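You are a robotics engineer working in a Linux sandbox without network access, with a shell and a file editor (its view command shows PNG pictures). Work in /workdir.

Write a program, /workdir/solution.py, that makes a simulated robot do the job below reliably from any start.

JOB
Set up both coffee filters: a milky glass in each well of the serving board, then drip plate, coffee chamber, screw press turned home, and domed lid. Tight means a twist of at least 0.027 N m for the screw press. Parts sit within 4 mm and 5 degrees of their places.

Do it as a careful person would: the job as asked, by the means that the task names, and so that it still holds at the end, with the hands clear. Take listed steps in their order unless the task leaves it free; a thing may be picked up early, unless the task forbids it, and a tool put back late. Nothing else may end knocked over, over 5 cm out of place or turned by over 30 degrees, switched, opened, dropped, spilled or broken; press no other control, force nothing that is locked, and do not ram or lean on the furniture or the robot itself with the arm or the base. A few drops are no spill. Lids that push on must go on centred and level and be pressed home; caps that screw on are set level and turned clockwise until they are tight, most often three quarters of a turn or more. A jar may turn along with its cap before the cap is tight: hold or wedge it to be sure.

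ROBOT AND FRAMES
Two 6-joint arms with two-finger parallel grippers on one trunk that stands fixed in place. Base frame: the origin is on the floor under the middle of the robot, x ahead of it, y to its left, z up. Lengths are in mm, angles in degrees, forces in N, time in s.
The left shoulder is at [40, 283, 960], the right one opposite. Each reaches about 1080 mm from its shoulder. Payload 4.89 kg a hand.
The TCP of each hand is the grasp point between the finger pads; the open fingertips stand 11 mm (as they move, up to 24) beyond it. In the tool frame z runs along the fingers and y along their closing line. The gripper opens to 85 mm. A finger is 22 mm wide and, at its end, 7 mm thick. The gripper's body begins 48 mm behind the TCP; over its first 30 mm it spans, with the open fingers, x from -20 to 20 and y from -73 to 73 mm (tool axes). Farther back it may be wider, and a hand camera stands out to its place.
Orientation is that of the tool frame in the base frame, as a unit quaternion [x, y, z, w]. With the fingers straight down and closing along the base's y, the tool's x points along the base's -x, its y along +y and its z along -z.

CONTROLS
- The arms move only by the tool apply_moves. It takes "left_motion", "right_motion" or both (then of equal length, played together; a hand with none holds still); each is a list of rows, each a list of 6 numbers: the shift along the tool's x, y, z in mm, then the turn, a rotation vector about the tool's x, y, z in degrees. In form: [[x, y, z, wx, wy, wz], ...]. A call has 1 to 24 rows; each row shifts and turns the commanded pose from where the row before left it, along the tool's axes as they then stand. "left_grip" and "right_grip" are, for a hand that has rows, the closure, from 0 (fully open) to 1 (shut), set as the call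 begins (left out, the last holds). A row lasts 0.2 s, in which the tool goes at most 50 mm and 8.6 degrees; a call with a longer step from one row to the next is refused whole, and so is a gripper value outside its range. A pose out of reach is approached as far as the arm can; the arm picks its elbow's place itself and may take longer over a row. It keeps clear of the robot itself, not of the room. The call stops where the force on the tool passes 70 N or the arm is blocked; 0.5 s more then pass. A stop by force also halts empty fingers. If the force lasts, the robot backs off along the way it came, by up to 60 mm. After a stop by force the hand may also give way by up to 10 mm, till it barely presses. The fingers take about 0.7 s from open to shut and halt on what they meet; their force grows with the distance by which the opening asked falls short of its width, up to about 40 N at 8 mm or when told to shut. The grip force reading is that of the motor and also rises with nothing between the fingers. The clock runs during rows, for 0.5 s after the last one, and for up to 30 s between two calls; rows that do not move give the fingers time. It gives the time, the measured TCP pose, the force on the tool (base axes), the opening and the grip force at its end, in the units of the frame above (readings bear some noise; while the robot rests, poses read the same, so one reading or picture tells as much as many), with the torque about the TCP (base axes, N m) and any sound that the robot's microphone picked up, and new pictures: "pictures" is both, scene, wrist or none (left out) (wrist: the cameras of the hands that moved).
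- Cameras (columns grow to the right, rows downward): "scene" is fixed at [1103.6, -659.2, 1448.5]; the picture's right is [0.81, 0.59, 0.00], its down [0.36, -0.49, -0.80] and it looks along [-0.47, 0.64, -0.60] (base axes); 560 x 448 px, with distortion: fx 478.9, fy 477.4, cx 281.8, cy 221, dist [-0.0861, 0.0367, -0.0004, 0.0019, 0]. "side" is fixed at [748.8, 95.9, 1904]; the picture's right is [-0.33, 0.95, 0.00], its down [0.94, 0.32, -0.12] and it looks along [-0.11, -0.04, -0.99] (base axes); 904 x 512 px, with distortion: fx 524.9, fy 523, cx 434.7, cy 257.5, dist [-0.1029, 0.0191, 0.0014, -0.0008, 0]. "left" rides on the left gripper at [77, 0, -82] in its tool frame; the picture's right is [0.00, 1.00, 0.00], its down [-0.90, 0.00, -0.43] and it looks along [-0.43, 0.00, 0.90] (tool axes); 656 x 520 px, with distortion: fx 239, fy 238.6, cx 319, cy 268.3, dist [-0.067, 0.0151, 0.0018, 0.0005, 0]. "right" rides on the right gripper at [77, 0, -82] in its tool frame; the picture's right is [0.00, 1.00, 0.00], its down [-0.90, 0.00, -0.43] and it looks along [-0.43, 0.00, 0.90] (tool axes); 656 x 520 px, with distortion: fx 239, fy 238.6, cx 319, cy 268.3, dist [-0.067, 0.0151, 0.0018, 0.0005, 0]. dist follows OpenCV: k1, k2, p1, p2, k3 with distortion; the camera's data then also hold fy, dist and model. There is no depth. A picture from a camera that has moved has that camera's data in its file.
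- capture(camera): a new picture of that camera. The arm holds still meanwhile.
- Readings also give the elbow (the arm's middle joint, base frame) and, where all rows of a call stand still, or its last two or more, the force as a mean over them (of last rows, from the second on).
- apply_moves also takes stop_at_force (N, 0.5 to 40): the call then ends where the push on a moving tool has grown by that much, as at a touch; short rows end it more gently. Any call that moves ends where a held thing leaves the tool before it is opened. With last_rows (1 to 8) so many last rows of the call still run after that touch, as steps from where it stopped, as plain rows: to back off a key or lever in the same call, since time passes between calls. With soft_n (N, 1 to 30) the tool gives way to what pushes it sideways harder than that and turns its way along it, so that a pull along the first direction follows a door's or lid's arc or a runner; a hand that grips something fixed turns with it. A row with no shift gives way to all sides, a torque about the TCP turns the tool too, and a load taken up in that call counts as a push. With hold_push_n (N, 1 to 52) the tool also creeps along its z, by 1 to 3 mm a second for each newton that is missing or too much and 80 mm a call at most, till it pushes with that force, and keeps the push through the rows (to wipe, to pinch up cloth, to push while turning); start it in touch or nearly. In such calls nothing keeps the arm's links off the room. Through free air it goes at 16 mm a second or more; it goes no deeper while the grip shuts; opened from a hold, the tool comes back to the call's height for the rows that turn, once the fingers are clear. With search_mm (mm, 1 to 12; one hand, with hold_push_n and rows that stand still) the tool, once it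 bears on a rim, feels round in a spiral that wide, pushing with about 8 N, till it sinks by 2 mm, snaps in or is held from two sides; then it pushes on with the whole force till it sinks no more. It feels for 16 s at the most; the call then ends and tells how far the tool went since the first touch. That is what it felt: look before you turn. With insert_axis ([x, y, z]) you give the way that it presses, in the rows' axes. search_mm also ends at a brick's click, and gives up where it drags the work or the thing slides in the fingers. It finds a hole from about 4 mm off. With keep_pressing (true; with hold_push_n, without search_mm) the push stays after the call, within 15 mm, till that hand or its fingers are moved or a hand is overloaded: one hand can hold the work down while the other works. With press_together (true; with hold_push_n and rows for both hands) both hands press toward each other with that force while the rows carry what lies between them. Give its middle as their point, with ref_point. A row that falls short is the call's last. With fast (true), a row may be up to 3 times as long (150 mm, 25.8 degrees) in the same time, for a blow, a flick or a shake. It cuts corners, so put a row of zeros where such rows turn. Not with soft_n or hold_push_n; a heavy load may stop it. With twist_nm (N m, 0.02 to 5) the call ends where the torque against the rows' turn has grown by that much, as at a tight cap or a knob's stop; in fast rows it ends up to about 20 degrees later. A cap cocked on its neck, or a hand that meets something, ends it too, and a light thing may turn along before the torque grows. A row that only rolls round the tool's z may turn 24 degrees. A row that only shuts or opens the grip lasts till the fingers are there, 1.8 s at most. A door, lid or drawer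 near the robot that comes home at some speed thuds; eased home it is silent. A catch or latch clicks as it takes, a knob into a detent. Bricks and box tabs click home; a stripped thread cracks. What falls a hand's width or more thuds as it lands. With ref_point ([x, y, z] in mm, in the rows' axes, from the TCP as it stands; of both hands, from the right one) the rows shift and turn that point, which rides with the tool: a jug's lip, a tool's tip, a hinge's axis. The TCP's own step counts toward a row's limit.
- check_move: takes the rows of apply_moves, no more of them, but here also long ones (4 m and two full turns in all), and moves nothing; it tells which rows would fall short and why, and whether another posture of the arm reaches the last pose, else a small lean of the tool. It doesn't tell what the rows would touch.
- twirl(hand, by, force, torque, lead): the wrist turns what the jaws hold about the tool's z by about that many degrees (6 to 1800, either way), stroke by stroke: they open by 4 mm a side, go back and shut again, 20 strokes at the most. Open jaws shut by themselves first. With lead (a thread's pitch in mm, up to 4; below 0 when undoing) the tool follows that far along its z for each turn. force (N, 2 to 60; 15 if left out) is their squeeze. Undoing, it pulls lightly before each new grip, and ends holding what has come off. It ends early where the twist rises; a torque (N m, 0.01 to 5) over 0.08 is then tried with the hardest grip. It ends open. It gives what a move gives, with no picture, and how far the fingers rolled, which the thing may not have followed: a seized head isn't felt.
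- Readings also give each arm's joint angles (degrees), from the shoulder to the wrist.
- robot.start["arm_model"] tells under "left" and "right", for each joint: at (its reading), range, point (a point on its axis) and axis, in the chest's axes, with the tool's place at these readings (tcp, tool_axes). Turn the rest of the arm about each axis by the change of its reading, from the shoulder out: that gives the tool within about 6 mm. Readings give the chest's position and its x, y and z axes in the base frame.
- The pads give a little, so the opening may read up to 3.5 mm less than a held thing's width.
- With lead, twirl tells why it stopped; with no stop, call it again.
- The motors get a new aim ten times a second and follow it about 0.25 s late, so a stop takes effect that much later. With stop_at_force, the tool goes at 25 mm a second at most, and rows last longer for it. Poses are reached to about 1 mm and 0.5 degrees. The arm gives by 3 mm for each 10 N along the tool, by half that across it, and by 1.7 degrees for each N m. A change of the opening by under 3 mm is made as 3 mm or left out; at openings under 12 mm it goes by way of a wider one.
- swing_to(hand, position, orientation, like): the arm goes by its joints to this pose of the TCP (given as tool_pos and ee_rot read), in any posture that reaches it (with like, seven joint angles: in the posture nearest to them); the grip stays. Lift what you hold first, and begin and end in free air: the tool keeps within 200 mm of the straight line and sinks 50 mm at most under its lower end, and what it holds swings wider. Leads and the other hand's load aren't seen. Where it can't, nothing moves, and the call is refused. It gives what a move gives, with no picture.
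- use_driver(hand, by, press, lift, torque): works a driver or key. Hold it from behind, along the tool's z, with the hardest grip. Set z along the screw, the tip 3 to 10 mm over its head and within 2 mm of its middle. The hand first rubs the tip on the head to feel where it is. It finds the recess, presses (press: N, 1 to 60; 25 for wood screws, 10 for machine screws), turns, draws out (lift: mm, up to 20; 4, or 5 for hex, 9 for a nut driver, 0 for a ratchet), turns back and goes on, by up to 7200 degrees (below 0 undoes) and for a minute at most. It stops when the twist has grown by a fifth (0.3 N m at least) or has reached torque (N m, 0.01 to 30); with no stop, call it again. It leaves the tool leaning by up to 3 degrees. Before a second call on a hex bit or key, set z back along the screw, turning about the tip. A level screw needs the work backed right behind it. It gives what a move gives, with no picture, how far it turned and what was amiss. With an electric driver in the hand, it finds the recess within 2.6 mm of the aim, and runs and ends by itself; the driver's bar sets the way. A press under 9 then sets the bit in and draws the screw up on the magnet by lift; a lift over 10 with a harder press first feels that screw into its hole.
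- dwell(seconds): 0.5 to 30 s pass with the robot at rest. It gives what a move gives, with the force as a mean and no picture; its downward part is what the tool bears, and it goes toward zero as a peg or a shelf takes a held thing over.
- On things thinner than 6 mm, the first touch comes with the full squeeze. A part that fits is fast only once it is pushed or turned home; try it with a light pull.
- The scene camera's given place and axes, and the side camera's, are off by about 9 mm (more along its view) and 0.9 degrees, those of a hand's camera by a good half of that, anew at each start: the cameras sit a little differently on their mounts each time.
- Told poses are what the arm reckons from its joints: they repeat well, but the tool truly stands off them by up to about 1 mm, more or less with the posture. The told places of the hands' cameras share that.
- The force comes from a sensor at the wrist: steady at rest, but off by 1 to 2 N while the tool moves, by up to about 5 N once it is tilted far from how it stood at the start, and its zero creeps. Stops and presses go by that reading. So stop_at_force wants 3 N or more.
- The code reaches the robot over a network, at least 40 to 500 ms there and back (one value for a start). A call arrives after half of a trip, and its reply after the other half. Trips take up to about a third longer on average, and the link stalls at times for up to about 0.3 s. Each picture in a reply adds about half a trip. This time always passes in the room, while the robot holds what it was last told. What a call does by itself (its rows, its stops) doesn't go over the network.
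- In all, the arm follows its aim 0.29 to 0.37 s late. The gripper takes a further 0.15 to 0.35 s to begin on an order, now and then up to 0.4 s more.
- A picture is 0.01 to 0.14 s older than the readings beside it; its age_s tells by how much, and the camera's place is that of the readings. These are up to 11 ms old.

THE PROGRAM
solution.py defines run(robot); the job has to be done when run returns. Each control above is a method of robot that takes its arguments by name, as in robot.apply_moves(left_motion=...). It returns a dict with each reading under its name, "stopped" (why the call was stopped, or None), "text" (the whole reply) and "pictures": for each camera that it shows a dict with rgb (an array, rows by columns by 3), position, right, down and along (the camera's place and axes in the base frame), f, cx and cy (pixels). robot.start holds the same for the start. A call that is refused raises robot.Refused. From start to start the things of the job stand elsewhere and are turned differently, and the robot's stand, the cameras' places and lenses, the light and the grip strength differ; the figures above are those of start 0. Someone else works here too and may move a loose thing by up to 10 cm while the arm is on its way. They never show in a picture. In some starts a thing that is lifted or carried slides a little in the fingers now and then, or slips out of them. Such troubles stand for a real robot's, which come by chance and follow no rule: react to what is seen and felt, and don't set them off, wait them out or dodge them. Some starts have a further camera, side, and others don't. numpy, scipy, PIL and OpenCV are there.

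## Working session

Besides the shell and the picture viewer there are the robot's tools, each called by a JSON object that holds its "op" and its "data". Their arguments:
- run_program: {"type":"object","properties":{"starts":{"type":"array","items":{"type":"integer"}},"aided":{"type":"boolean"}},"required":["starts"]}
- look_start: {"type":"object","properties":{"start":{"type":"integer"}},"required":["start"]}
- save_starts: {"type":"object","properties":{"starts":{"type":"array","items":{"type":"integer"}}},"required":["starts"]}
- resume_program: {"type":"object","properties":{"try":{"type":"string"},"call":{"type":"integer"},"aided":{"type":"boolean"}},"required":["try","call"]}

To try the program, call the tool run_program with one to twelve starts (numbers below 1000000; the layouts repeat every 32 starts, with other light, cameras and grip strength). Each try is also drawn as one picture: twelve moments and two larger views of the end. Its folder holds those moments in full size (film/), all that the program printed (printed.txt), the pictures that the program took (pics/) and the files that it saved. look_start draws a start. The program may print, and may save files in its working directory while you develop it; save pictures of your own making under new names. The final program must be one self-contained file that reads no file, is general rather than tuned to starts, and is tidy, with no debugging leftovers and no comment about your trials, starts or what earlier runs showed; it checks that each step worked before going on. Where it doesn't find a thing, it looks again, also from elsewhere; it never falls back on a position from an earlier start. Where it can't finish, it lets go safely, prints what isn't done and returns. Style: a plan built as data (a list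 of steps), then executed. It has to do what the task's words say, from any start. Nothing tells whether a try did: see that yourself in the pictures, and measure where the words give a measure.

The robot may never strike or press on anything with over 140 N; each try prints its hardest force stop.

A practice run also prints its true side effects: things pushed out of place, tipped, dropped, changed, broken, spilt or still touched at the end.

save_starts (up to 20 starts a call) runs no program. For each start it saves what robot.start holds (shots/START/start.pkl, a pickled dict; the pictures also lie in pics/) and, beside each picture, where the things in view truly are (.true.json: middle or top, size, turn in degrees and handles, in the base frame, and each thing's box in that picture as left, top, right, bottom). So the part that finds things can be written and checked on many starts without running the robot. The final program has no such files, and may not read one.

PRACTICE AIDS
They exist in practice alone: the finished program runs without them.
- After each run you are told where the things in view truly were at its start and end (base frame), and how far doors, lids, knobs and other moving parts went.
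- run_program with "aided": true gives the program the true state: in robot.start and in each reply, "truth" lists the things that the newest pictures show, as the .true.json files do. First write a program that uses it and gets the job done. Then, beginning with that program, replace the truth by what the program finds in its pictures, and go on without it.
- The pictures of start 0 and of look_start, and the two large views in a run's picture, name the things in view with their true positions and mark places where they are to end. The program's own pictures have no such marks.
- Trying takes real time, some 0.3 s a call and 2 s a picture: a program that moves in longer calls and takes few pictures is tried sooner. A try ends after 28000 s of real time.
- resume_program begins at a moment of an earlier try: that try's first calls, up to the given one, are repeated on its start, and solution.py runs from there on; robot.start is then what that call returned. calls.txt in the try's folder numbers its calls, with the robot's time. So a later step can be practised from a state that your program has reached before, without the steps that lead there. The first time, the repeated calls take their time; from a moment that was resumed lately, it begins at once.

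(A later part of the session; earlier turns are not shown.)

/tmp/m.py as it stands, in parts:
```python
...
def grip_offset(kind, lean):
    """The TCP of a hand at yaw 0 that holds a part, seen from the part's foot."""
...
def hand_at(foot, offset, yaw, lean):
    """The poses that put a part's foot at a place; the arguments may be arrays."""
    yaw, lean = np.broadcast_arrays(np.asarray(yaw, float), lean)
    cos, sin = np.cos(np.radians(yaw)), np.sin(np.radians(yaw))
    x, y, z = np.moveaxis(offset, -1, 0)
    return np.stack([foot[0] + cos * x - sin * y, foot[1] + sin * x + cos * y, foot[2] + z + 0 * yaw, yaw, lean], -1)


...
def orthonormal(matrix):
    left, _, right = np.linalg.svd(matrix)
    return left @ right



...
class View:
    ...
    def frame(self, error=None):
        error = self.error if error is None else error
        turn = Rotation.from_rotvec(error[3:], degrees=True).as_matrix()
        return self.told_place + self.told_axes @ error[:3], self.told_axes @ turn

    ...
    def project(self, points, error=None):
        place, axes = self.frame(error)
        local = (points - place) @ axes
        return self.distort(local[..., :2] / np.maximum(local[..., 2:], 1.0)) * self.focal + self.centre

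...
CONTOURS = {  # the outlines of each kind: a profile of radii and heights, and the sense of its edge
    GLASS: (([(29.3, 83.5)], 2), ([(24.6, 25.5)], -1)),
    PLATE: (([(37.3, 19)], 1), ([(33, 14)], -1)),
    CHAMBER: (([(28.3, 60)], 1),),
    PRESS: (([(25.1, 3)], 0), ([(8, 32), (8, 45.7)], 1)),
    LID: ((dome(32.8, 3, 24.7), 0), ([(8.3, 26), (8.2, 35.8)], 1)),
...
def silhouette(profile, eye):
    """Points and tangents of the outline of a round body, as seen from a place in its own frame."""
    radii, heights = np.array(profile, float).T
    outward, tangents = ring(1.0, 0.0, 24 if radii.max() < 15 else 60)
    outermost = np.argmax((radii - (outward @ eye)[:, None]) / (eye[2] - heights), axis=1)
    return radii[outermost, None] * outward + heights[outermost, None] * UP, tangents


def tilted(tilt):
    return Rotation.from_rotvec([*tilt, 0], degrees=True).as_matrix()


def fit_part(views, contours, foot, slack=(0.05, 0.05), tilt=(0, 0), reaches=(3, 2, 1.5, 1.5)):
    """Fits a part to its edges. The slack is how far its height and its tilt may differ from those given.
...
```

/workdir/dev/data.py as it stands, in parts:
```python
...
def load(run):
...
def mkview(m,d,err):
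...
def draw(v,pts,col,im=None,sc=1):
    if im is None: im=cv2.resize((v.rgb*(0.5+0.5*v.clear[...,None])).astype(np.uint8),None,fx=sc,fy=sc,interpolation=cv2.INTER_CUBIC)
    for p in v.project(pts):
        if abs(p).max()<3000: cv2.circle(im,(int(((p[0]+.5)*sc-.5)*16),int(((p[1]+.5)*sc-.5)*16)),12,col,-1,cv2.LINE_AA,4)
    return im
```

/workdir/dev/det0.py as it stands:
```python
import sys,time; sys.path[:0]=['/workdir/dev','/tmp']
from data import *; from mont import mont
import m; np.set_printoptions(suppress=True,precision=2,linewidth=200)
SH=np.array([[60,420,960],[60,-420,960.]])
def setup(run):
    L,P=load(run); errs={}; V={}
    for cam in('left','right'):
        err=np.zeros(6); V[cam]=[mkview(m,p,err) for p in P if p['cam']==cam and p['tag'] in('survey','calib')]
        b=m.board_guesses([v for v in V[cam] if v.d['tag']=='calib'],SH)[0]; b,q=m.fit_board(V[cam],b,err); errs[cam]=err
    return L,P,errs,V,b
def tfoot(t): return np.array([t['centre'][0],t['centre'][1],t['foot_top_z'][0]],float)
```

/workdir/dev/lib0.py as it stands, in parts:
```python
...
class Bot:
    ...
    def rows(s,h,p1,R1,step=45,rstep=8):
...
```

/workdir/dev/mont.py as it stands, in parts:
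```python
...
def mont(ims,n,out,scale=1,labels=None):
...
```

```bash
cd /workdir; cat > /tmp/u2.py <<'E'
import sys; sys.path[:0]=['/workdir/dev']
from det0 import *
from collections import defaultdict
names={k.name:k for k in m.KINDS}
ims=[];lab=[]
R=defaultdict(list)
for run in sys.argv[1:]:
    L,P,errs,V,b=setup('/workdir/runs/'+run)
    for p in P:
        step=p['tag'].split(' ')[0]
        if step in('lift','sight','over') :
            k=names[p['tag'].split(' ',1)[1]]; v=mkview(m,p,errs[p['cam']])
            place,A=v.hand; yaw=np.degrees(np.arctan2(-A[0,1],A[1,1])); lean=np.degrees(np.arctan2(-A[2,0],-A[2,2]))
            off=m.grip_offset(k,round(lean/5)*5); nominal=place-m.hand_at(np.zeros(3),off,yaw,lean)[:3]
            t=min([t for t in p['truth'] if t['name']==k.name],key=lambda t:np.linalg.norm(np.array(t['centre'])-nominal))
            tf=np.array(t['centre'])-[0,0,k.height/2]
            f,tilt,sup=m.fit_part([v],m.CONTOURS[k],nominal,slack=(4,4),reaches=(8,5,3,2,1.5,1.5))
            Y=m.Rotation.from_euler('z',yaw,degrees=True).as_matrix()
            R[k.name].append((run[-2:],step,round(lean),(f-nominal)@Y,np.r_[tilt,0]@Y,sup,(tf-nominal)@Y,t['tilt']))
            if step=='over' and run==sys.argv[1]:
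                ax=m.tilted(tilt); pts=np.vstack([f+m.silhouette(pr,(v.frame()[0]-f)@ax)[0]@ax.T for pr,s in m.CONTOURS[k]])
                ims.append(draw(v,pts,(255,0,0),sc=1)[140:470,170:470]); lab.append(k.name)
for k in R:
    print(k)
    for r in R[k]:
        if r[1]!='sight': print('  ',r[0],r[1],r[2],'d',np.round(r[3],1),'tilt',np.round(r[4][:2],1),'%.2f'%r[5],'true',np.round(r[6],1),r[7])
mont(ims,5,'/workdir/v/a.png',1.2,lab)
E
python3 /tmp/u2.py 014_start8 014_start1
```

```text
milky glass
   t8 lift 0 d [ 0.9 -0.4  2.3] tilt [-0.2 -1. ] 0.65 true [0.6 0.8 0.5] 0
   t8 over 0 d [-0.1 -0.6  2. ] tilt [-0.7  0.3] 0.89 true [-0.1  0.2 -0.4] 0
   t8 lift 10 d [ 0.4 -0.7  1.3] tilt [-0.2 -0.8] 0.71 true [-0.3  0.6 -0. ] 0
   t8 over 10 d [-0.8 -0.4  2.3] tilt [-0.   0.6] 0.93 true [0.2 0.  0.9] 0
   t1 lift 0 d [ 1.7 -1.3 -1.2] tilt [-0.5 -0. ] 0.57 true [ 0.1  0.6 -0.5] 0
   t1 over 0 d [ 0.  -1.6  0.4] tilt [-0.1  0.3] 0.82 true [-0.1  0.5 -0.4] 0
   t1 lift 0 d [ 1.5 -0.7 -0.2] tilt [ 0.6 -0.5] 0.56 true [-0.2  0.  -0.6] 0
   t1 over 0 d [ 0.1 -1.3  0.5] tilt [0.1 0.3] 0.80 true [ 0.3  0.8 -0.8] 0
drip plate
   t8 lift 0 d [ 0.6 -0.4  0.5] tilt [-0.4 -0.1] 0.94 true [0.2 0.5 0.4] 0
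   t8 over 0 d [-0.1 -0.7  1.4] tilt [ 0.8 -1. ] 0.72 true [ 0.6  0.7 -0.1] 0
   t8 lift 10 d [0.9 0.2 0.5] tilt [ 0.3 -0.1] 0.86 true [ 0.4 -0.2 -0.6] 0
   t8 over 10 d [0.7 0.3 0.5] tilt [0.4 0.2] 0.92 true [ 0.8 -0.  -0.5] 0
   t1 lift 20 d [-1.  -1.5 -0.4] tilt [ 0.4 -1.2] 0.70 true [-0.7  0.4 -0.5] 0
   t1 over 20 d [ 0.1 -1.4 -0.6] tilt [ 0.3 -0.6] 0.79 true [-1.   0.8  0.2] 0
   t1 lift 0 d [ 1.  -1.5 -0.5] tilt [ 0.5 -0.5] 0.91 true [ 0.6  0.7 -0.3] 1
   t1 over 0 d [ 0.8 -1.4 -0.1] tilt [ 0.8 -0.5] 0.93 true [-0.1  0.1 -0.1] 1
coffee chamber
   t8 lift 0 d [-0.5  0.2  2. ] tilt [ 0.1 -1.2] 0.89 true [0.5 0.7 0.4] 0
   t8 over 0 d [-0.8 -0.3  2. ] tilt [ 0.1 -1.1] 0.93 true [-0.3 -0.1  0.5] 0
   t8 lift 15 d [ 0.9 -0.1 -0.1] tilt [ 0.  -0.3] 0.98 true [ 0.1  0.4 -0.3] 0
   t8 over 15 d [-0.1  0.1  0. ] tilt [ 0.1 -0.1] 0.98 true [ 0.5  0.5 -0.4] 0
   t1 lift -30 d [-0.1  0.8  2.9] tilt [ 0.2 -0.8] 0.90 true [ 0.1  0.1 -0.6] 0
   t1 over -30 d [0.2 0.7 2.8] tilt [ 0.1 -0.9] 0.90 true [ 0.2 -0.3 -0.7] 0
   t1 lift 0 d [ 0.6 -1.6 -0.5] tilt [ 0.1 -0.3] 0.98 true [-0.  -0.2  0.5] 0
   t1 over 0 d [ 9.9 -1.6 -2.3] tilt [-0.3 -4.7] 0.59 true [2.9 0.3 2.4] 20
screw press
   t8 lift 0 d [-0.  -0.7  2.2] tilt [-0.4 -0.8] 0.90 true [-0.   0.4 -0.3] 0
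   t8 over 0 d [ 0.1 -0.4  2.3] tilt [ 0.1 -1.5] 0.82 true [0.6 0.2 0.8] 0
   t8 lift 10 d [-1.  -0.6  1.2] tilt [-1.6  1.7] 0.84 true [-0.3 -0.2 -0.6] 0
   t8 over 10 d [ 0.1 -0.8  0.4] tilt [-1.4 -0.1] 0.83 true [-0.2  0.2 -0.5] 0
   t1 lift 0 d [ 3.4 -0.8  0.9] tilt [ 0.  -1.8] 0.95 true [ 1.7 -0.7 -0.6] 0
   t1 over 0 d [ 2.5 -1.1  0.8] tilt [-0.3 -1.1] 0.71 true [ 1.6  0.1 -0.5] 0
   t1 lift 0 d [ 0.7 -1.5 -0. ] tilt [-0.3 -0.4] 0.76 true [0.1 0.2 0.6] 0
   t1 over 0 d [ 0.5 -1.9  0.4] tilt [-0.3 -0.1] 0.81 true [ 0.3  0.  -0.4] 1
domed lid
   t8 lift 0 d [ 0.8 -0.1  1.6] tilt [1.2 0.4] 0.62 true [-0.3  0.   1. ] 0
   t8 over 0 d [ 0.6 -0.5  1.3] tilt [1. 1.] 0.77 true [-0.4 -0.2  0.9] 0
   t8 lift 10 d [ 0.5 -0.3  1.1] tilt [-0.  -1.1] 0.76 true [ 0.1  0.7 -0.4] 0
   t8 over 10 d [ 1. -0.  1.] tilt [-0.3 -1.8] 0.80 true [ 0.7  0.3 -0.9] 0
   t1 lift 0 d [ 1.4 -1.7 -0. ] tilt [-1.1  1.1] 0.78 true [ 0.8 -0.3 -0. ] 0
   t1 over 0 d [ 1.4 -1.4  0.2] tilt [0.6 1.3] 0.78 true [ 0.9  0.  -0.1] 0
   t1 lift 0 d [ 1.  -1.8 -1.7] tilt [0.1 1.5] 0.66 true [-0.3 -0.3 -0.4] 0
   t1 over 0 d [ 1.3 -1.1 -0.9] tilt [ 0.4 -0.3] 0.73 true [0.  0.2 0.4] 0
```

View /workdir/v/a.png

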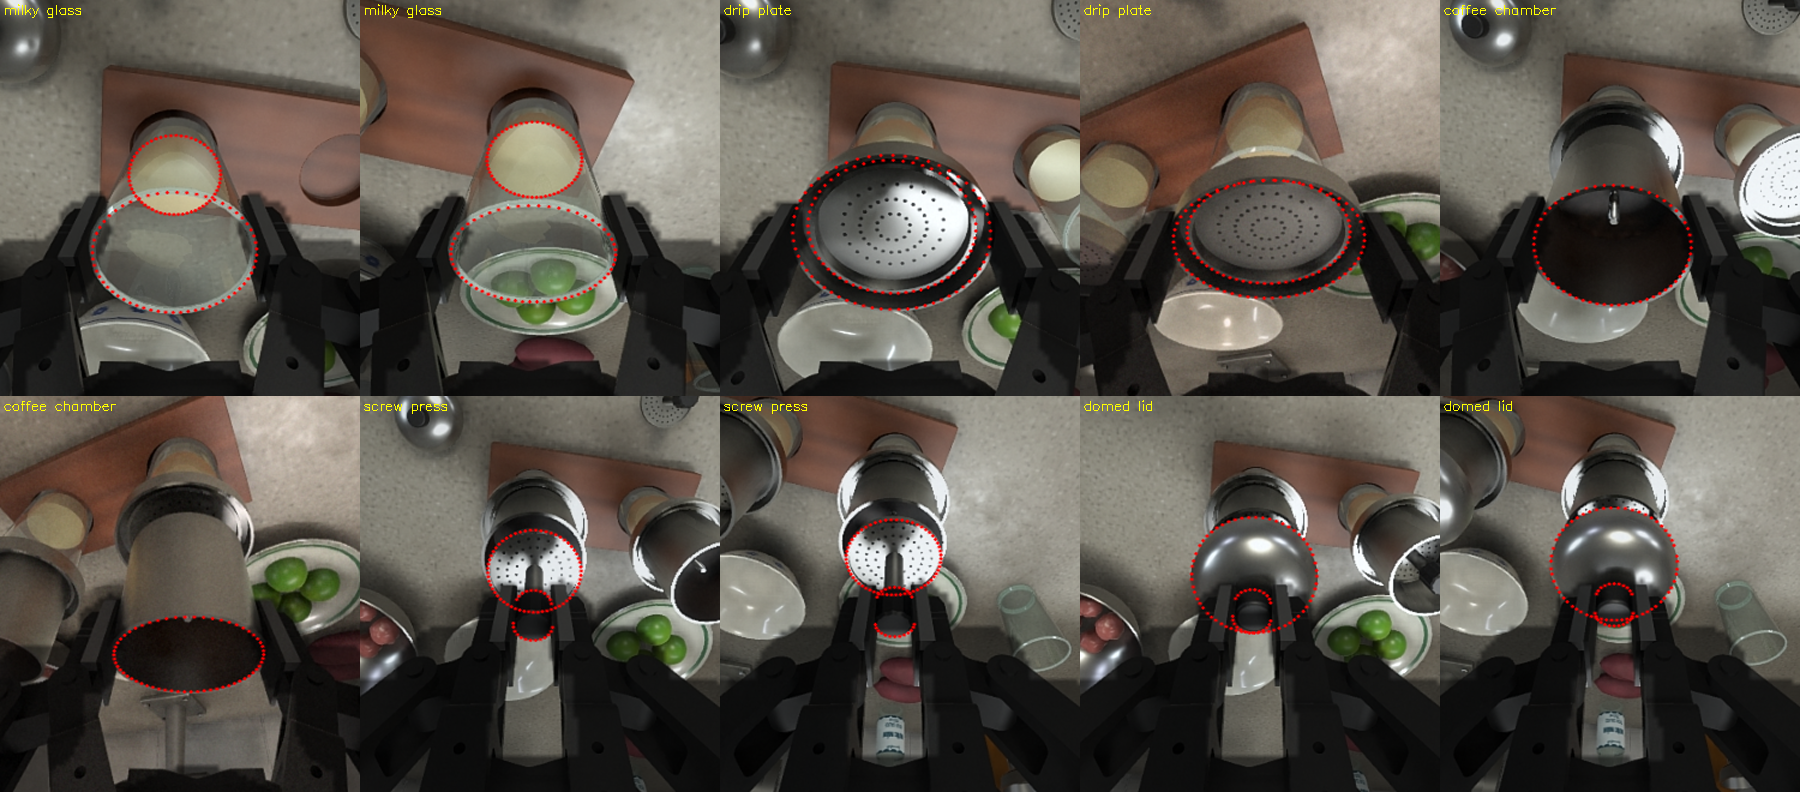

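```bash
cd /workdir; cat > /tmp/u3.py <<'E'
import sys; sys.path[:0]=['/workdir/dev']
from det0 import *
from collections import defaultdict
from scipy.optimize import least_squares
names={k.name:k for k in m.KINDS}
for run in sys.argv[1:]:
    L,P,errs,V,b=setup('/workdir/runs/'+run)
    for cam in('left','right'):
        R=defaultdict(list); obs=[]
        for p in P:
            step=p['tag'].split(' ')[0]
            if p['cam']==cam and step in('hover','low','down','after') and 'turn' not in p['tag']:
                k=names[p['tag'].split(' ',1)[1]]; v=mkview(m,p,errs[cam])
                place,A=v.hand; yaw=np.degrees(np.arctan2(-A[0,1],A[1,1]))
                t=min([t for t in p['truth'] if t['name']==k.name],key=lambda t:np.linalg.norm(np.array(t['centre'])-place)); tf=tfoot(t)
                if t['tilt']>1 or np.linalg.norm(tf[:2]-place[:2])>20: continue
                f,tilt,sup=m.fit_part([v],m.CONTOURS[k],tf+[0,0,b[2]-800],reaches=(5,3,2,1.5,1.5))
                Y=m.Rotation.from_euler('z',yaw,degrees=True).as_matrix()
                R[step].append(np.r_[((f-tf)@Y)[:2],(f-tf)[:2]])
        print(run,cam,'err',errs[cam],'n',len(V[cam]),'board',b)
        for s in R: print('    ',s,len(R[s]),'hand',np.mean(R[s],0)[:2],np.std(R[s],0)[:2],'world',np.mean(R[s],0)[2:],np.std(R[s],0)[2:])
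E
python3 /tmp/u3.py 010_start0 014_start8 014_start1 014_start9; sed -n 1,60p runs/014_start8/printed.txt | cut -c1-220
```

```text
010_start0 left err [ 0.37 -2.95 -8.68 -0.12 -0.    0.01] n 6 board [855.8  -10.23 799.37  89.95]
     hover 5 hand [-0.22 -0.09] [0.32 0.34] world [-0.22 -0.09] [0.34 0.31]
     down 5 hand [-0.14  0.07] [0.35 0.31] world [-0.14  0.05] [0.36 0.3 ]
     after 5 hand [-0.43 -0.42] [0.72 0.57] world [-0.54 -0.28] [0.82 0.41]
010_start0 right err [ 6.74 -3.09  4.81 -0.49 -0.03 -0.09] n 6 board [855.8  -10.23 799.37  89.95]
     hover 5 hand [0.69 0.09] [0.2  0.32] world [0.65 0.18] [0.21 0.36]
     down 5 hand [0.79 0.3 ] [0.51 0.14] world [0.72 0.44] [0.45 0.26]
     after 5 hand [ 0.22 -0.37] [0.46 0.15] world [ 0.32 -0.28] [0.41 0.27]
014_start8 left err [-4.31 -3.68 -5.35 -0.33  0.25 -0.26] n 6 board [ 855.8  -110.97  800.68   89.96]
     hover 2 hand [ 0.22 -0.12] [0.12 0.05] world [ 0.22 -0.13] [0.12 0.05]
     low 2 hand [ 0.36 -0.12] [0.39 0.05] world [ 0.36 -0.13] [0.39 0.04]
     down 2 hand [ 0.18 -0.01] [0.38 0.12] world [ 0.19 -0.02] [0.38 0.11]
     after 2 hand [-0.49 -0.65] [0.15 0.12] world [-0.7  -0.41] [0.1  0.17]
014_start8 right err [ 3.38 -0.22 -3.52 -0.29 -0.1   0.56] n 6 board [ 855.8  -110.97  800.68   89.96]
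     hover 8 hand [ 0.43 -0.71] [0.32 0.36] world [ 0.56 -0.64] [0.32 0.31]
     low 8 hand [ 0.3  -0.65] [0.26 0.34] world [ 0.44 -0.59] [0.3  0.26]
     down 8 hand [ 0.32 -0.52] [0.45 0.41] world [ 0.44 -0.48] [0.44 0.35]
     after 8 hand [ 0.2  -0.92] [0.43 0.32] world [ 0.37 -0.86] [0.44 0.32]
014_start1 left err [ 5.24  4.15  4.93 -0.38  0.01  0.07] n 4 board [ 641.74 -156.22  800.1    -0.05]
014_start1 right err [-0.42  0.89 -4.72 -0.28  0.03  0.26] n 8 board [ 641.74 -156.22  800.1    -0.05]
     hover 10 hand [ 0.81 -1.28] [0.8  1.16] world [ 1.41 -1.45] [0.32 0.34]
     low 10 hand [ 0.65 -1.28] [0.75 1.09] world [ 1.22 -1.47] [0.31 0.28]
     down 10 hand [ 0.63 -1.42] [0.97 1.  ] world [ 1.24 -1.52] [0.63 0.31]
     after 9 hand [ 0.6  -0.97] [0.45 1.1 ] world [ 1.03 -1.2 ] [0.2  0.43]
014_start9 left err [ 5.71 -2.78 10.28 -0.22 -0.28 -0.1 ] n 6 board [804.1   39.8  800.02  89.87]
     hover 3 hand [-0.98  0.31] [0.27 0.32] world [-0.96  0.23] [0.26 0.43]
     low 3 hand [-0.96  0.34] [0.33 0.32] world [-0.95  0.26] [0.33 0.42]
     down 3 hand [-0.59  0.39] [0.46 0.21] world [-0.58  0.31] [0.48 0.32]
     after 3 hand [-1.41  0.16] [0.12 0.14] world [-1.33  0.5 ] [0.1  0.15]
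014_start9 right err [-0.75 -2.62 -8.34  0.03  0.41  0.04] n 6 board [804.1   39.8  800.02  89.87]
     hover 4 hand [-1.02  0.4 ] [0.56 0.26] world [-1.07  0.28] [0.54 0.26]
     low 4 hand [-0.91  0.43] [0.51 0.27] world [-0.97  0.32] [0.49 0.26]
     down 4 hand [-0.88  0.45] [0.58 0.35] world [-0.93  0.35] [0.59 0.34]
     after 4 hand [-1.27  0.64] [0.84 0.59] world [-1.41  0.18] [0.69 0.74]
guess [ 865. -111.  804.   90.]
second [ 862. -114.  792.   90.]
right [ 855.8 -111.   800.7   90. ] 0.94 [ 3.38 -0.22 -3.52 -0.29 -0.1   0.56]
left [ 854.7 -109.8  800.6   90. ] 0.98 [-4.31 -3.68 -5.35 -0.33  0.25 -0.26]
milky glass 0 right cost 0 [ 886. -285.  877.    0.    0.] [ 855. -168.  885.    8.    0.]
   grip 59.6 lift [0.  1.  0.5] 0 sight [ 0.6  1.3 -0.5] 0 over 59.6 [-0.5  0.9 -0.5] 0 None
   touch -0.2 placed [ 0.4 -0.2  0. ] 0
milky glass 1 right cost 10 [795. 102. 877.  27.  10.] [856. -52. 885.  16.  10.]
   grip 60.8 lift [-0.4  1.3 -0.5] 0 sight [ 0.7  1.2 -1.5] 0 over 60.8 [ 0.5  0.7 -0.5] 0 None
   touch -0.5 placed [0.3 0.8 0. ] 0
drip plate 0 right cost 0 [ 890. -397.  819.   -8.    0.] [ 855. -168.  906.    8.    0.]
   grip 78.4 lift [0.  0.  0.5] 0 sight [ 0.4 -0.1 -0.5] 0 over 78.4 [ 0.   0.  -0.5] 0 None
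   touch -0.2 placed [0. 1. 0.] 0
drip plate 1 left cost 17 [827. 259. 820.  -2.  10.] [855. -51. 907. -22.  10.]
   grip 78.4 lift [ 0.   0.  -0.5] 0 sight [ 0.8  0.7 -0.5] 0 over 78.4 [ 0.9  0.4 -0.5] 0 None
   touch 0.3 placed [1. 0. 0.] 0
coffee chamber 0 right cost 0 [ 704. -294.  855.   -1.    0.] [ 855. -167.  950.    8.    0.]
   grip 60.4 lift [0. 0. 0.] 0 sight [-1.  -0.2  0. ] 0 over 60.4 [-0.1 -1.   0. ] 0 None
   touch -0.5 placed [1. 0. 0.] 0
coffee chamber 1 left cost 18 [723. 315. 855.   3.  15.] [855. -50. 950. -22.  15.]
   grip 58.4 lift [0. 0. 0.] 0 sight [0.4 1.7 1. ] 0 over 58.4 [0.5 1.3 2. ] 0 None
   touch 0.9 placed [1. 0. 0.] 0
screw press 0 right cost 1 [ 732. -186.  854.    8.    0.] [ 856. -167.  976.    8.    0.]
   grip 16.0 lift [ 0.1  1.  -0.5] 0 sight [1.2 1.5 0. ] 0 over 16.0 [1.1 0.8 0. ] 0 None
   touch -0.4 then -0.5 placed [ 0.   1.  -0.5] 0
   spare 48.42547082538624
   6.7/11.8/330/973.6 6.7/10.0/660/973.0 6.7/10.9/990/973.6 6.7/12.6/1320/973.7 6.7/10.3/1650/973.3 6.7/13.0/1980/973.8 6.7/10.5/2168/974.2
    glass [ 855. -168.  808.] 0    plate [ 855. -168.  887.] 0    amber [ 857. -167.  895.] 0    press [ 857. -167.  917.] 0
screw press 1 right cost 10 [745. -57. 854.  18.  10.] [855. -51. 976.  16.  10.]
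   grip 16.4 lift [ 0.   0.  -0.5] 0 sight [ 0.4  1.4 -1. ] 0 over 16.4 [0.3 1.  0. ] 0 None
   touch 0.4 then -0.0 placed [ 0.   0.  -0.5] 0
   spare 7.2232621534240025
   6.0/10.7/330/973.6 6.0/10.3/660/973.2 6.0/10.8/990/972.9 6.0/10.6/1320/973.5 6.0/10.2/1650/973.3 6.0/10.0/1980/973.2 7.5/13.4/2170/973.5
    glass [856. -51. 808.] 0    plate [856. -51. 887.] 0    amber [857. -51. 895.] 0    press [857. -51. 917.] 0
domed lid 0 right cost 4 [ 793. -278.  850.    1.    0.] [ 857. -167.  999.    8.    0.]
   grip 16.8 lift [0.  0.  0.5] 0 sight [0.  0.  0.5] 0 over 16.8 [-0.1 -1.   0.5] 0 None
   touch -0.2 then -1.2 placed [0. 1. 0.] 0
domed lid 1 right cost 10 [697.  64. 852.  28.  10.] [ 855.  -52. 1001.   16.   10.]
   grip 16.4 lift [-0.4  1.3  0.5] 0 sight [-1.1 -0.1  0.5] 1 over 16.4 [ 0.   0.  -0.5] 0 None
   touch 0.7 then -0.6 placed [0. 1. 0.] 0
```

```bash
cd /workdir; cat > /tmp/u4.py <<'E'
import sys; sys.path[:0]=['/workdir/dev']
from det0 import *
names={k.name:k for k in m.KINDS}
L,P,errs,V,b=setup('/workdir/runs/014_start1')
for p in P:
    if p['cam']!='right': continue
    step=p['tag'].split(' ')[0]
    if step not in('calib','low','lift','over'): continue
    v=mkview(m,p,errs['right']); place,A=v.hand; yaw=np.degrees(np.arctan2(-A[0,1],A[1,1]));lean=np.degrees(np.arctan2(-A[2,0],-A[2,2]))
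    s=''
    if step!='calib':
        k=names[p['tag'].split(' ',1)[1]]
        t=min([t for t in p['truth'] if t['name']==k.name],key=lambda t:np.linalg.norm(np.array(t['centre'])-place)); tf=np.array(t['centre'])-[0,0,k.height/2]
        f,tilt,sup=m.fit_part([v],m.CONTOURS[k],tf,slack=(0.05,0.05),reaches=(5,3,2,1.5,1.5)); s='fit-true %s true-tool %s'%((f-tf)[:2],(tf-place)[:2])
    print(p['tag'][:12].ljust(12),'yaw %4.0f lean %3.0f'%(yaw,lean),np.round(place),'mount',A.T@(v.told_place-place),s)
E
python3 /tmp/u4.py
```

```text
calib        yaw   13 lean  15 [ 558. -170. 1027.] mount [ 76.61  -0.86 -80.74] 
calib        yaw  103 lean   0 [ 638. -123.  952.] mount [ 77.78  -0.76 -80.82] 
calib        yaw  172 lean -30 [ 546. -141.  917.] mount [ 77.35   0.96 -80.27] 
calib        yaw  -77 lean  -0 [ 650. -184.  952.] mount [ 75.77   0.39 -80.89] 
low milky gl yaw   10 lean  -0 [ 806. -146.  936.] mount [ 76.44  -1.04 -80.93] fit-true [ 1.81 -1.52] true-tool [0.9 0.2]
lift milky g yaw   11 lean   0 [ 808. -146.  892.] mount [ 76.34  -1.19 -80.8 ] fit-true [ 1.43 -1.53] true-tool [0.  0.6]
over milky g yaw   12 lean   0 [ 699. -156.  903.] mount [ 76.61  -1.   -80.9 ] fit-true [ 1.21 -1.79] true-tool [-0.2  0.5]
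low milky gl yaw   14 lean   0 [ 448. -185.  936.] mount [ 76.44  -1.28 -80.7 ] fit-true [ 1.75 -1.26] true-tool [ 0.4 -1. ]
lift milky g yaw   14 lean   0 [ 448. -187.  892.] mount [ 76.47  -0.96 -80.8 ] fit-true [ 1.58 -0.64] true-tool [-0.2  0. ]
over milky g yaw   14 lean   0 [ 583. -156.  903.] mount [ 76.32  -0.9  -81.  ] fit-true [ 1.35 -1.66] true-tool [0.1 0.8]
low drip pla yaw   16 lean  20 [947. -36. 850.] mount [ 76.28  -1.2  -80.69] fit-true [ 0.93 -0.99] true-tool [0.  0.2]
lift drip pl yaw   15 lean  20 [947. -36. 836.] mount [ 76.76  -0.78 -80.87] fit-true [ 0.91 -1.6 ] true-tool [-0.4  0.3]
over drip pl yaw   11 lean  20 [ 698. -155.  922.] mount [ 76.74  -1.09 -80.6 ] fit-true [ 0.39 -2.25] true-tool [-0.8  0.7]
low drip pla yaw   21 lean  -0 [ 332. -174.  848.] mount [ 76.59  -1.3  -80.52] fit-true [ 1.39 -1.79] true-tool [ 0.5 -0.8]
lift drip pl yaw   21 lean  -0 [ 332. -175.  834.] mount [ 76.49  -1.02 -80.52] fit-true [ 0.87 -2.08] true-tool [0.3 0.9]
over drip pl yaw   14 lean   0 [ 582. -155.  919.] mount [ 76.45  -1.06 -81.02] fit-true [ 1.09 -1.35] true-tool [-0.1  0.1]
low coffee c yaw -158 lean -30 [1022. -166.  900.] mount [ 76.7    1.1  -80.76] fit-true [ 1.22 -1.34] true-tool [ 3.6 -0.8]
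lift coffee  yaw -158 lean -30 [1021. -166.  870.] mount [ 77.12   1.1  -80.69] fit-true [-0.7  0.1] true-tool [2.7 1. ]
over coffee  yaw -153 lean -30 [ 693. -154.  968.] mount [ 76.89   0.99 -80.71] fit-true [-0.48  0.07] true-tool [2.3 1.5]
low coffee c yaw   36 lean  -0 [347. -48. 900.] mount [ 76.79  -1.05 -80.91] fit-true [ 1.13 -1.42] true-tool [ 0.4 -0.3]
lift coffee  yaw   36 lean   0 [347. -48. 869.] mount [ 76.65  -1.11 -80.65] fit-true [ 0.52 -1.73] true-tool [ 0.1 -0.2]
over coffee  yaw   14 lean   0 [ 581. -154.  970.] mount [ 76.22  -1.27 -80.51] fit-true [-1.12 -0.34] true-tool [2.7 1. ]
low screw pr yaw  -39 lean   0 [ 896. -199.  888.] mount [ 75.61  -0.07 -81.08] fit-true [ 1.52 -1.99] true-tool [ 0.4 -0.2]
lift screw p yaw  -39 lean  -0 [ 894. -199.  870.] mount [ 75.28  -0.21 -80.81] fit-true [ 1.33 -1.24] true-tool [ 0.9 -1.6]
over screw p yaw  -33 lean   0 [ 697. -154. 1018.] mount [ 75.95  -0.45 -80.87] fit-true [ 0.38 -1.65] true-tool [ 1.4 -0.8]
low screw pr yaw   22 lean   0 [643. -41. 888.] mount [ 76.76  -1.08 -80.61] fit-true [ 1.37 -1.1 ] true-tool [-0.1 -0.6]
lift screw p yaw   22 lean   0 [643. -41. 869.] mount [ 76.66  -0.87 -80.88] fit-true [ 0.54 -1.43] true-tool [0.  0.2]
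over screw p yaw   14 lean  -0 [ 585. -153. 1016.] mount [ 76.07  -0.91 -80.98] fit-true [ 0.95 -1.59] true-tool [0.3 0.1]
low domed li yaw   21 lean   0 [740. -25. 875.] mount [ 76.74  -1.08 -81.1 ] fit-true [ 1.81 -0.89] true-tool [-0.5 -0.9]
lift domed l yaw   20 lean   0 [740. -26. 865.] mount [ 76.56  -1.25 -80.8 ] fit-true [ 1.1  -1.01] true-tool [0.9 0. ]
over domed l yaw   11 lean   0 [ 698. -154. 1025.] mount [ 76.26  -1.11 -80.55] fit-true [ 1.04 -1.26] true-tool [0.9 0.2]
low domed li yaw   25 lean  -0 [478. -78. 876.] mount [ 76.58  -1.05 -80.85] fit-true [ 1.73 -1.64] true-tool [ 0.3 -0.3]
lift domed l yaw   25 lean  -0 [477. -78. 865.] mount [ 76.36  -1.23 -80.85] fit-true [ 1.68 -0.89] true-tool [-0.2 -0.4]
over domed l yaw   14 lean   0 [ 584. -153. 1026.] mount [ 76.21  -0.81 -80.93] fit-true [ 0.89 -1.41] true-tool [0.  0.2]
```

```bash
cd /workdir; cat > /tmp/u5.py <<'E'
import sys; sys.path[:0]=['/workdir/dev']
from det0 import *
Rot=m.Rotation
for run in ('010_start0','014_start1','014_start8','014_start9'):
    L,P=load('/workdir/runs/'+run)
    for cam in('left','right'):
        M=[];y=[];yr=[];Mr=[]
        for p in P:
            if p['cam']!=cam: continue
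            j=json.load(open(p['file']+'.json')); r=p['reply']; A=Rot.from_quat(r[cam+'_ee_rot']).as_matrix(); pl=np.array(r[cam+'_tool_pos'])
            M.append(np.c_[A,np.eye(3)]); y.append(np.array(j['position'])-pl)
            C=m.orthonormal(np.array([j['right'],j['down'],j['along']]).T); a=np.radians(25.5)
            N=np.array([[0,1,0],[-np.cos(a),0,-np.sin(a)],[-np.sin(a),0,np.cos(a)]]).T
            yr.append(Rot.from_matrix(C@(A@N).T).as_rotvec(degrees=True))
        M=np.vstack(M); x=np.linalg.lstsq(M,np.concatenate(y),rcond=None)[0]; xr=np.linalg.lstsq(M,np.concatenate(yr),rcond=None)[0]
        print(run,cam,len(y),'mount',x[:3],'world',x[3:],'res %.2f'%np.std(M@x-np.concatenate(y)),'| rot tool',xr[:3],'world',xr[3:],'res %.2f'%np.std(M@xr-np.concatenate(yr)))
import glob
for s in range(16):
    d=pickle.load(open(f'/workdir/shots/{s}/start.pkl','rb')); o=[]
    for cam in('left','right'):
        j=d['pictures'][cam]; A=Rot.from_quat(d[cam+'_ee_rot']).as_matrix(); o.append(A.T@(np.array(j['position'])-d[cam+'_tool_pos'])); o.append(A.T@np.array(j['along']))
    print(s,*[np.round(x,3) for x in o])
E
python3 /tmp/u5.py; cat runs/014_start1/pics/$(ls runs/014_start1/pics | grep right.json | head -3 | tail -1)
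```

```text
010_start0 left 38 mount [ 76.86   0.01 -81.09] world [-0.05  0.1  -0.17] res 0.16 | rot tool [0.01 0.01 0.02] world [-0.01  0.03 -0.03] res 0.04
010_start0 right 40 mount [ 76.88   0.07 -81.88] world [ 1.    0.13 -0.9 ] res 0.15 | rot tool [0.02 0.01 0.1 ] world [-0.01  0.04  0.03] res 0.04
014_start1 left 5 mount [ 76.75   0.09 -81.74] world [ 0.18 -0.02 -0.93] res 0.12 | rot tool [ 0.03  0.04 -0.06] world [-0.01 -0.03 -0.11] res 0.03
014_start1 right 81 mount [ 76.94   0.03 -81.45] world [ 0.81 -0.93 -0.63] res 0.16 | rot tool [-0.    0.01 -0.01] world [-0.03 -0.   -0.05] res 0.05
014_start8 left 21 mount [ 76.98  -0.   -81.5 ] world [ 0.14 -0.   -0.54] res 0.18 | rot tool [-0.04  0.   -0.07] world [-0.02 -0.   -0.03] res 0.04
014_start8 right 65 mount [ 76.89  -0.   -81.35] world [ 0.35 -0.81 -0.33] res 0.16 | rot tool [-0.02  0.03 -0.03] world [ 0.01 -0.03  0.03] res 0.04
014_start9 left 28 mount [ 76.94   0.14 -81.69] world [-0.12 -0.21 -0.75] res 0.15 | rot tool [ 0.05  0.03 -0.18] world [ 0.01 -0.02 -0.1 ] res 0.05
014_start9 right 35 mount [ 76.83   0.07 -81.41] world [-0.88  0.41 -0.43] res 0.16 | rot tool [ 0.01  0.02 -0.18] world [-0.01 -0.01 -0.1 ] res 0.05
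0 [ 76.9   0.3 -80.9] [-0.43 -0.    0.9 ] [ 75.7   0.  -80.9] [-0.43 -0.    0.9 ]
1 [ 76.44   0.25 -80.95] [-0.43 -0.    0.9 ] [ 76.14  -1.26 -80.65] [-0.43 -0.    0.9 ]
2 [ 76.8    0.25 -80.5 ] [-0.43 -0.    0.9 ] [ 75.56   0.05 -80.85] [-0.43 -0.    0.9 ]
3 [ 76.8    0.11 -80.7 ] [-0.43 -0.    0.9 ] [ 76.16   0.35 -80.95] [-0.43 -0.    0.9 ]
4 [ 76.9   0.5 -81.2] [-0.43  0.    0.9 ] [ 77.56   1.   -81.05] [-0.43 -0.    0.9 ]
5 [ 77.1   0.2 -81. ] [-0.43  0.    0.9 ] [ 76.4   1.3 -80.6] [-0.43  0.    0.9 ]
6 [ 76.7   -0.25 -80.7 ] [-0.43  0.    0.9 ] [ 77.2  -1.  -81. ] [-0.43  0.    0.9 ]
7 [ 76.88  -0.06 -80.61] [-0.43  0.    0.9 ] [ 75.8    0.58 -80.5 ] [-0.43  0.    0.9 ]
8 [ 76.86   0.2  -80.95] [-0.43  0.    0.9 ] [ 76.5  -0.8 -80.6] [-0.43  0.    0.9 ]
9 [ 77.16  -0.19 -80.75] [-0.43  0.    0.9 ] [ 77.5    0.51 -81.1 ] [-0.43 -0.    0.9 ]
10 [ 77.3    0.16 -80.7 ] [-0.43 -0.    0.9 ] [ 77.26   0.95 -80.85] [-0.43  0.    0.9 ]
11 [ 77.   -0.1 -80.7] [-0.43  0.    0.9 ] [ 78.1  -0.1 -80.8] [-0.43  0.    0.9 ]
12 [ 76.86   0.09 -80.95] [-0.43  0.    0.9 ] [ 76.9   -0.65 -81.  ] [-0.43  0.    0.9 ]
13 [ 76.6   0.3 -80.9] [-0.43  0.    0.9 ] [ 75.8   0.4 -80.8] [-0.43  0.    0.9 ]
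14 [ 77.   -0.1 -81.2] [-0.43  0.    0.9 ] [ 76.66   0.76 -81.05] [-0.43 -0.    0.9 ]
15 [ 77.04   0.38 -80.86] [-0.43  0.    0.9 ] [ 76.1   0.6 -80.9] [-0.43  0.    0.9 ]
{"position": [655.1, -198.8, 1032.3], "right": [-0.9764, -0.2157, 0.0009], "down": [-0.1941, 0.8806, 0.4324], "along": [-0.0942, 0.422, -0.9017], "f": 239.0, "cx": 319.0, "cy": 268.3, "fy": 238.6, "dist": [-0.067, 0.0151, 0.0018, 0.0005, 0], "model": "radial", "age_s": 0.03}
```

```bash
cd /workdir; cat > /tmp/u6.py <<'E'
import sys; sys.path[:0]=['/workdir/dev']
from det0 import *
L,P=load('/workdir/runs/014_start9')
for e in L[-14:]:
    r=e['reply']; a=e['args']; s='left' if 'left_motion' in a else 'right'; rows=np.array(a[s+'_motion'])
    print(e['n'],len(rows),np.round(rows.sum(0),1),{k:v for k,v in a.items() if 'motion' not in k},r[s+'_tool_pos'],r[s+'_contact_force'],r[s+'_grip_width'],r['stopped'])
ims=[];lab=[]
for run in ('010_start0','014_start1','014_start8','014_start9'):
    L,P,errs,V,b=setup('/workdir/runs/'+run)
    for p in P:
        if p['tag'] in('after screw press','after turn'):
            v=mkview(m,p,errs[p['cam']]); place=v.hand[0]; out=[]; pts=[]
            for k in (m.CHAMBER,m.PRESS):
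                t=min([t for t in p['truth'] if t['name']==k.name],key=lambda t:np.linalg.norm(np.array(t['centre'])-place)); tf=tfoot(t)
                st=tf.copy(); st[2]=895 if k is m.CHAMBER else 919
                C=m.CONTOURS[k] if k is m.CHAMBER else m.CONTOURS[k][1:]
                f,tilt,sup=m.fit_part([v],C,st,slack=(5,0.05),reaches=(5,3,2,1.5,1.5)); out+=[f-tf,'%.2f'%sup,tf[2]]
                pts+=[f+m.silhouette(pr,(v.frame()[0]-f))[0] for pr,s in m.CONTOURS[k]]
            print(run,p['tag'],*out); c=v.project(f+40*m.UP).astype(int)
            im=draw(v,np.vstack(pts),(255,0,0),sc=2); ims.append(im[2*c[1]-160:2*c[1]+160,2*c[0]-160:2*c[0]+160]); lab.append(run+p['tag'][5:])
mont(ims[:10],5,'/workdir/v/a.png',1,lab)
E
python3 /tmp/u6.py
```

```text
120 2 [0.  0.  6.8 0.  0.  0. ] {} [801.7, -19.9, 974.5] [-0.6, 0.1, 12.2] 16.4 None
121 15 [  0.   0.   0.   0.   0. 330.] {'twist_nm': 0.075} [802.2, -19.5, 973.9] [-2.2, -0.6, 10.2] 16.4 None
122 2 [ 0.   0.  -6.8  0.   0.   0. ] {} [802.1, -19.7, 974.4] [-1.1, 0.6, -0.2] 16.4 None
123 1 [0. 0. 0. 0. 0. 0.] {'right_grip': 0.7058823529411764} [802.1, -19.7, 974.3] [-1.3, 0.1, -0.5] 24.8 None
124 15 [   0.    0.    0.    0.    0. -330.] {} [802.2, -19.8, 974.5] [-0.4, 0.2, -0.5] 24.8 None
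125 1 [0. 0. 0. 0. 0. 0.] {'right_grip': 1.0} [802.3, -19.8, 974.6] [-0.4, 0.2, -0.4] 16.4 None
126 2 [0.  0.  6.8 0.  0.  0. ] {} [802.1, -19.7, 974.5] [-0.7, 0.1, 11.4] 16.4 None
127 15 [  0.   0.   0.   0.   0. 330.] {'twist_nm': 0.075} [802.0, -19.7, 973.9] [-1.0, -0.5, 10.4] 16.4 None
128 2 [ 0.   0.  -6.8  0.   0.   0. ] {} [801.7, -19.8, 974.3] [0.3, 0.2, -0.2] 16.4 None
129 1 [0. 0. 0. 0. 0. 0.] {'right_grip': 0.7058823529411764} [801.7, -19.7, 974.3] [0.1, 0.4, -0.3] 24.8 None
130 15 [   0.    0.    0.    0.    0. -330.] {} [802.5, -19.4, 974.4] [-0.3, 0.5, -0.8] 24.8 None
131 1 [0. 0. 0. 0. 0. 0.] {'right_grip': 1.0} [802.5, -19.4, 974.4] [-0.5, 0.3, -0.9] 16.4 None
132 2 [0.  0.  6.8 0.  0.  0. ] {} [802.4, -19.4, 974.3] [-0.8, 0.0, 9.6] 16.4 None
133 1 [0.  0.  1.7 0.  0.  0. ] {} [802.5, -19.3, 974.3] [-0.9, -0.2, 12.8] 16.4 None
010_start0 after screw press [ 0.09 -0.52 -2.05] 0.90 895.0 [ 0.96 -0.43 -2.3 ] 0.44 921.0
010_start0 after turn [-0.46 -0.52 -1.49] 0.88 895.0 [-1.97  0.23  1.48] 0.44 917.0
010_start0 after screw press [ 1.21  0.35 -0.8 ] 0.88 895.0 [ 2.07  0.69 -1.71] 0.40 921.0
010_start0 after turn [ 0.88  0.39 -0.77] 0.82 895.0 [ 1.54  0.7  -2.32] 0.36 921.0
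014_start1 after screw press [ 1.6  -0.89 -0.79] 0.90 895.0 [ 2.21 -1.57 -1.59] 0.44 921.0
014_start1 after turn [-1.09 -1.13  2.9 ] 0.80 895.0 [ 0.57 -2.12  2.12] 0.44 917.0
014_start1 after screw press [ 0.85 -1.41 -0.53] 0.92 895.0 [ 1.77 -1.25 -1.95] 0.48 921.0
014_start1 after turn [ 0.53 -1.62 -0.21] 0.98 895.0 [-0.18 -1.97  1.38] 0.44 917.0
014_start8 after screw press [ 0.48 -1.24  0.45] 0.87 895.0 [ 1.67 -1.01 -1.81] 0.44 921.0
014_start8 after turn [ 0.03 -1.1   0.08] 0.83 895.0 [-0.74 -1.13  1.17] 0.48 917.0
014_start8 after screw press [ 0.43 -0.3   0.13] 0.82 895.0 [ 1.87  0.05 -2.19] 0.40 921.0
014_start8 after turn [ 0.27 -0.44  0.38] 0.87 895.0 [-0.42 -0.31  1.45] 0.36 917.0
014_start9 after screw press [-0.97  0.28 -0.03] 0.88 895.0 [ 0.11  0.8  -1.7 ] 0.40 921.0
```

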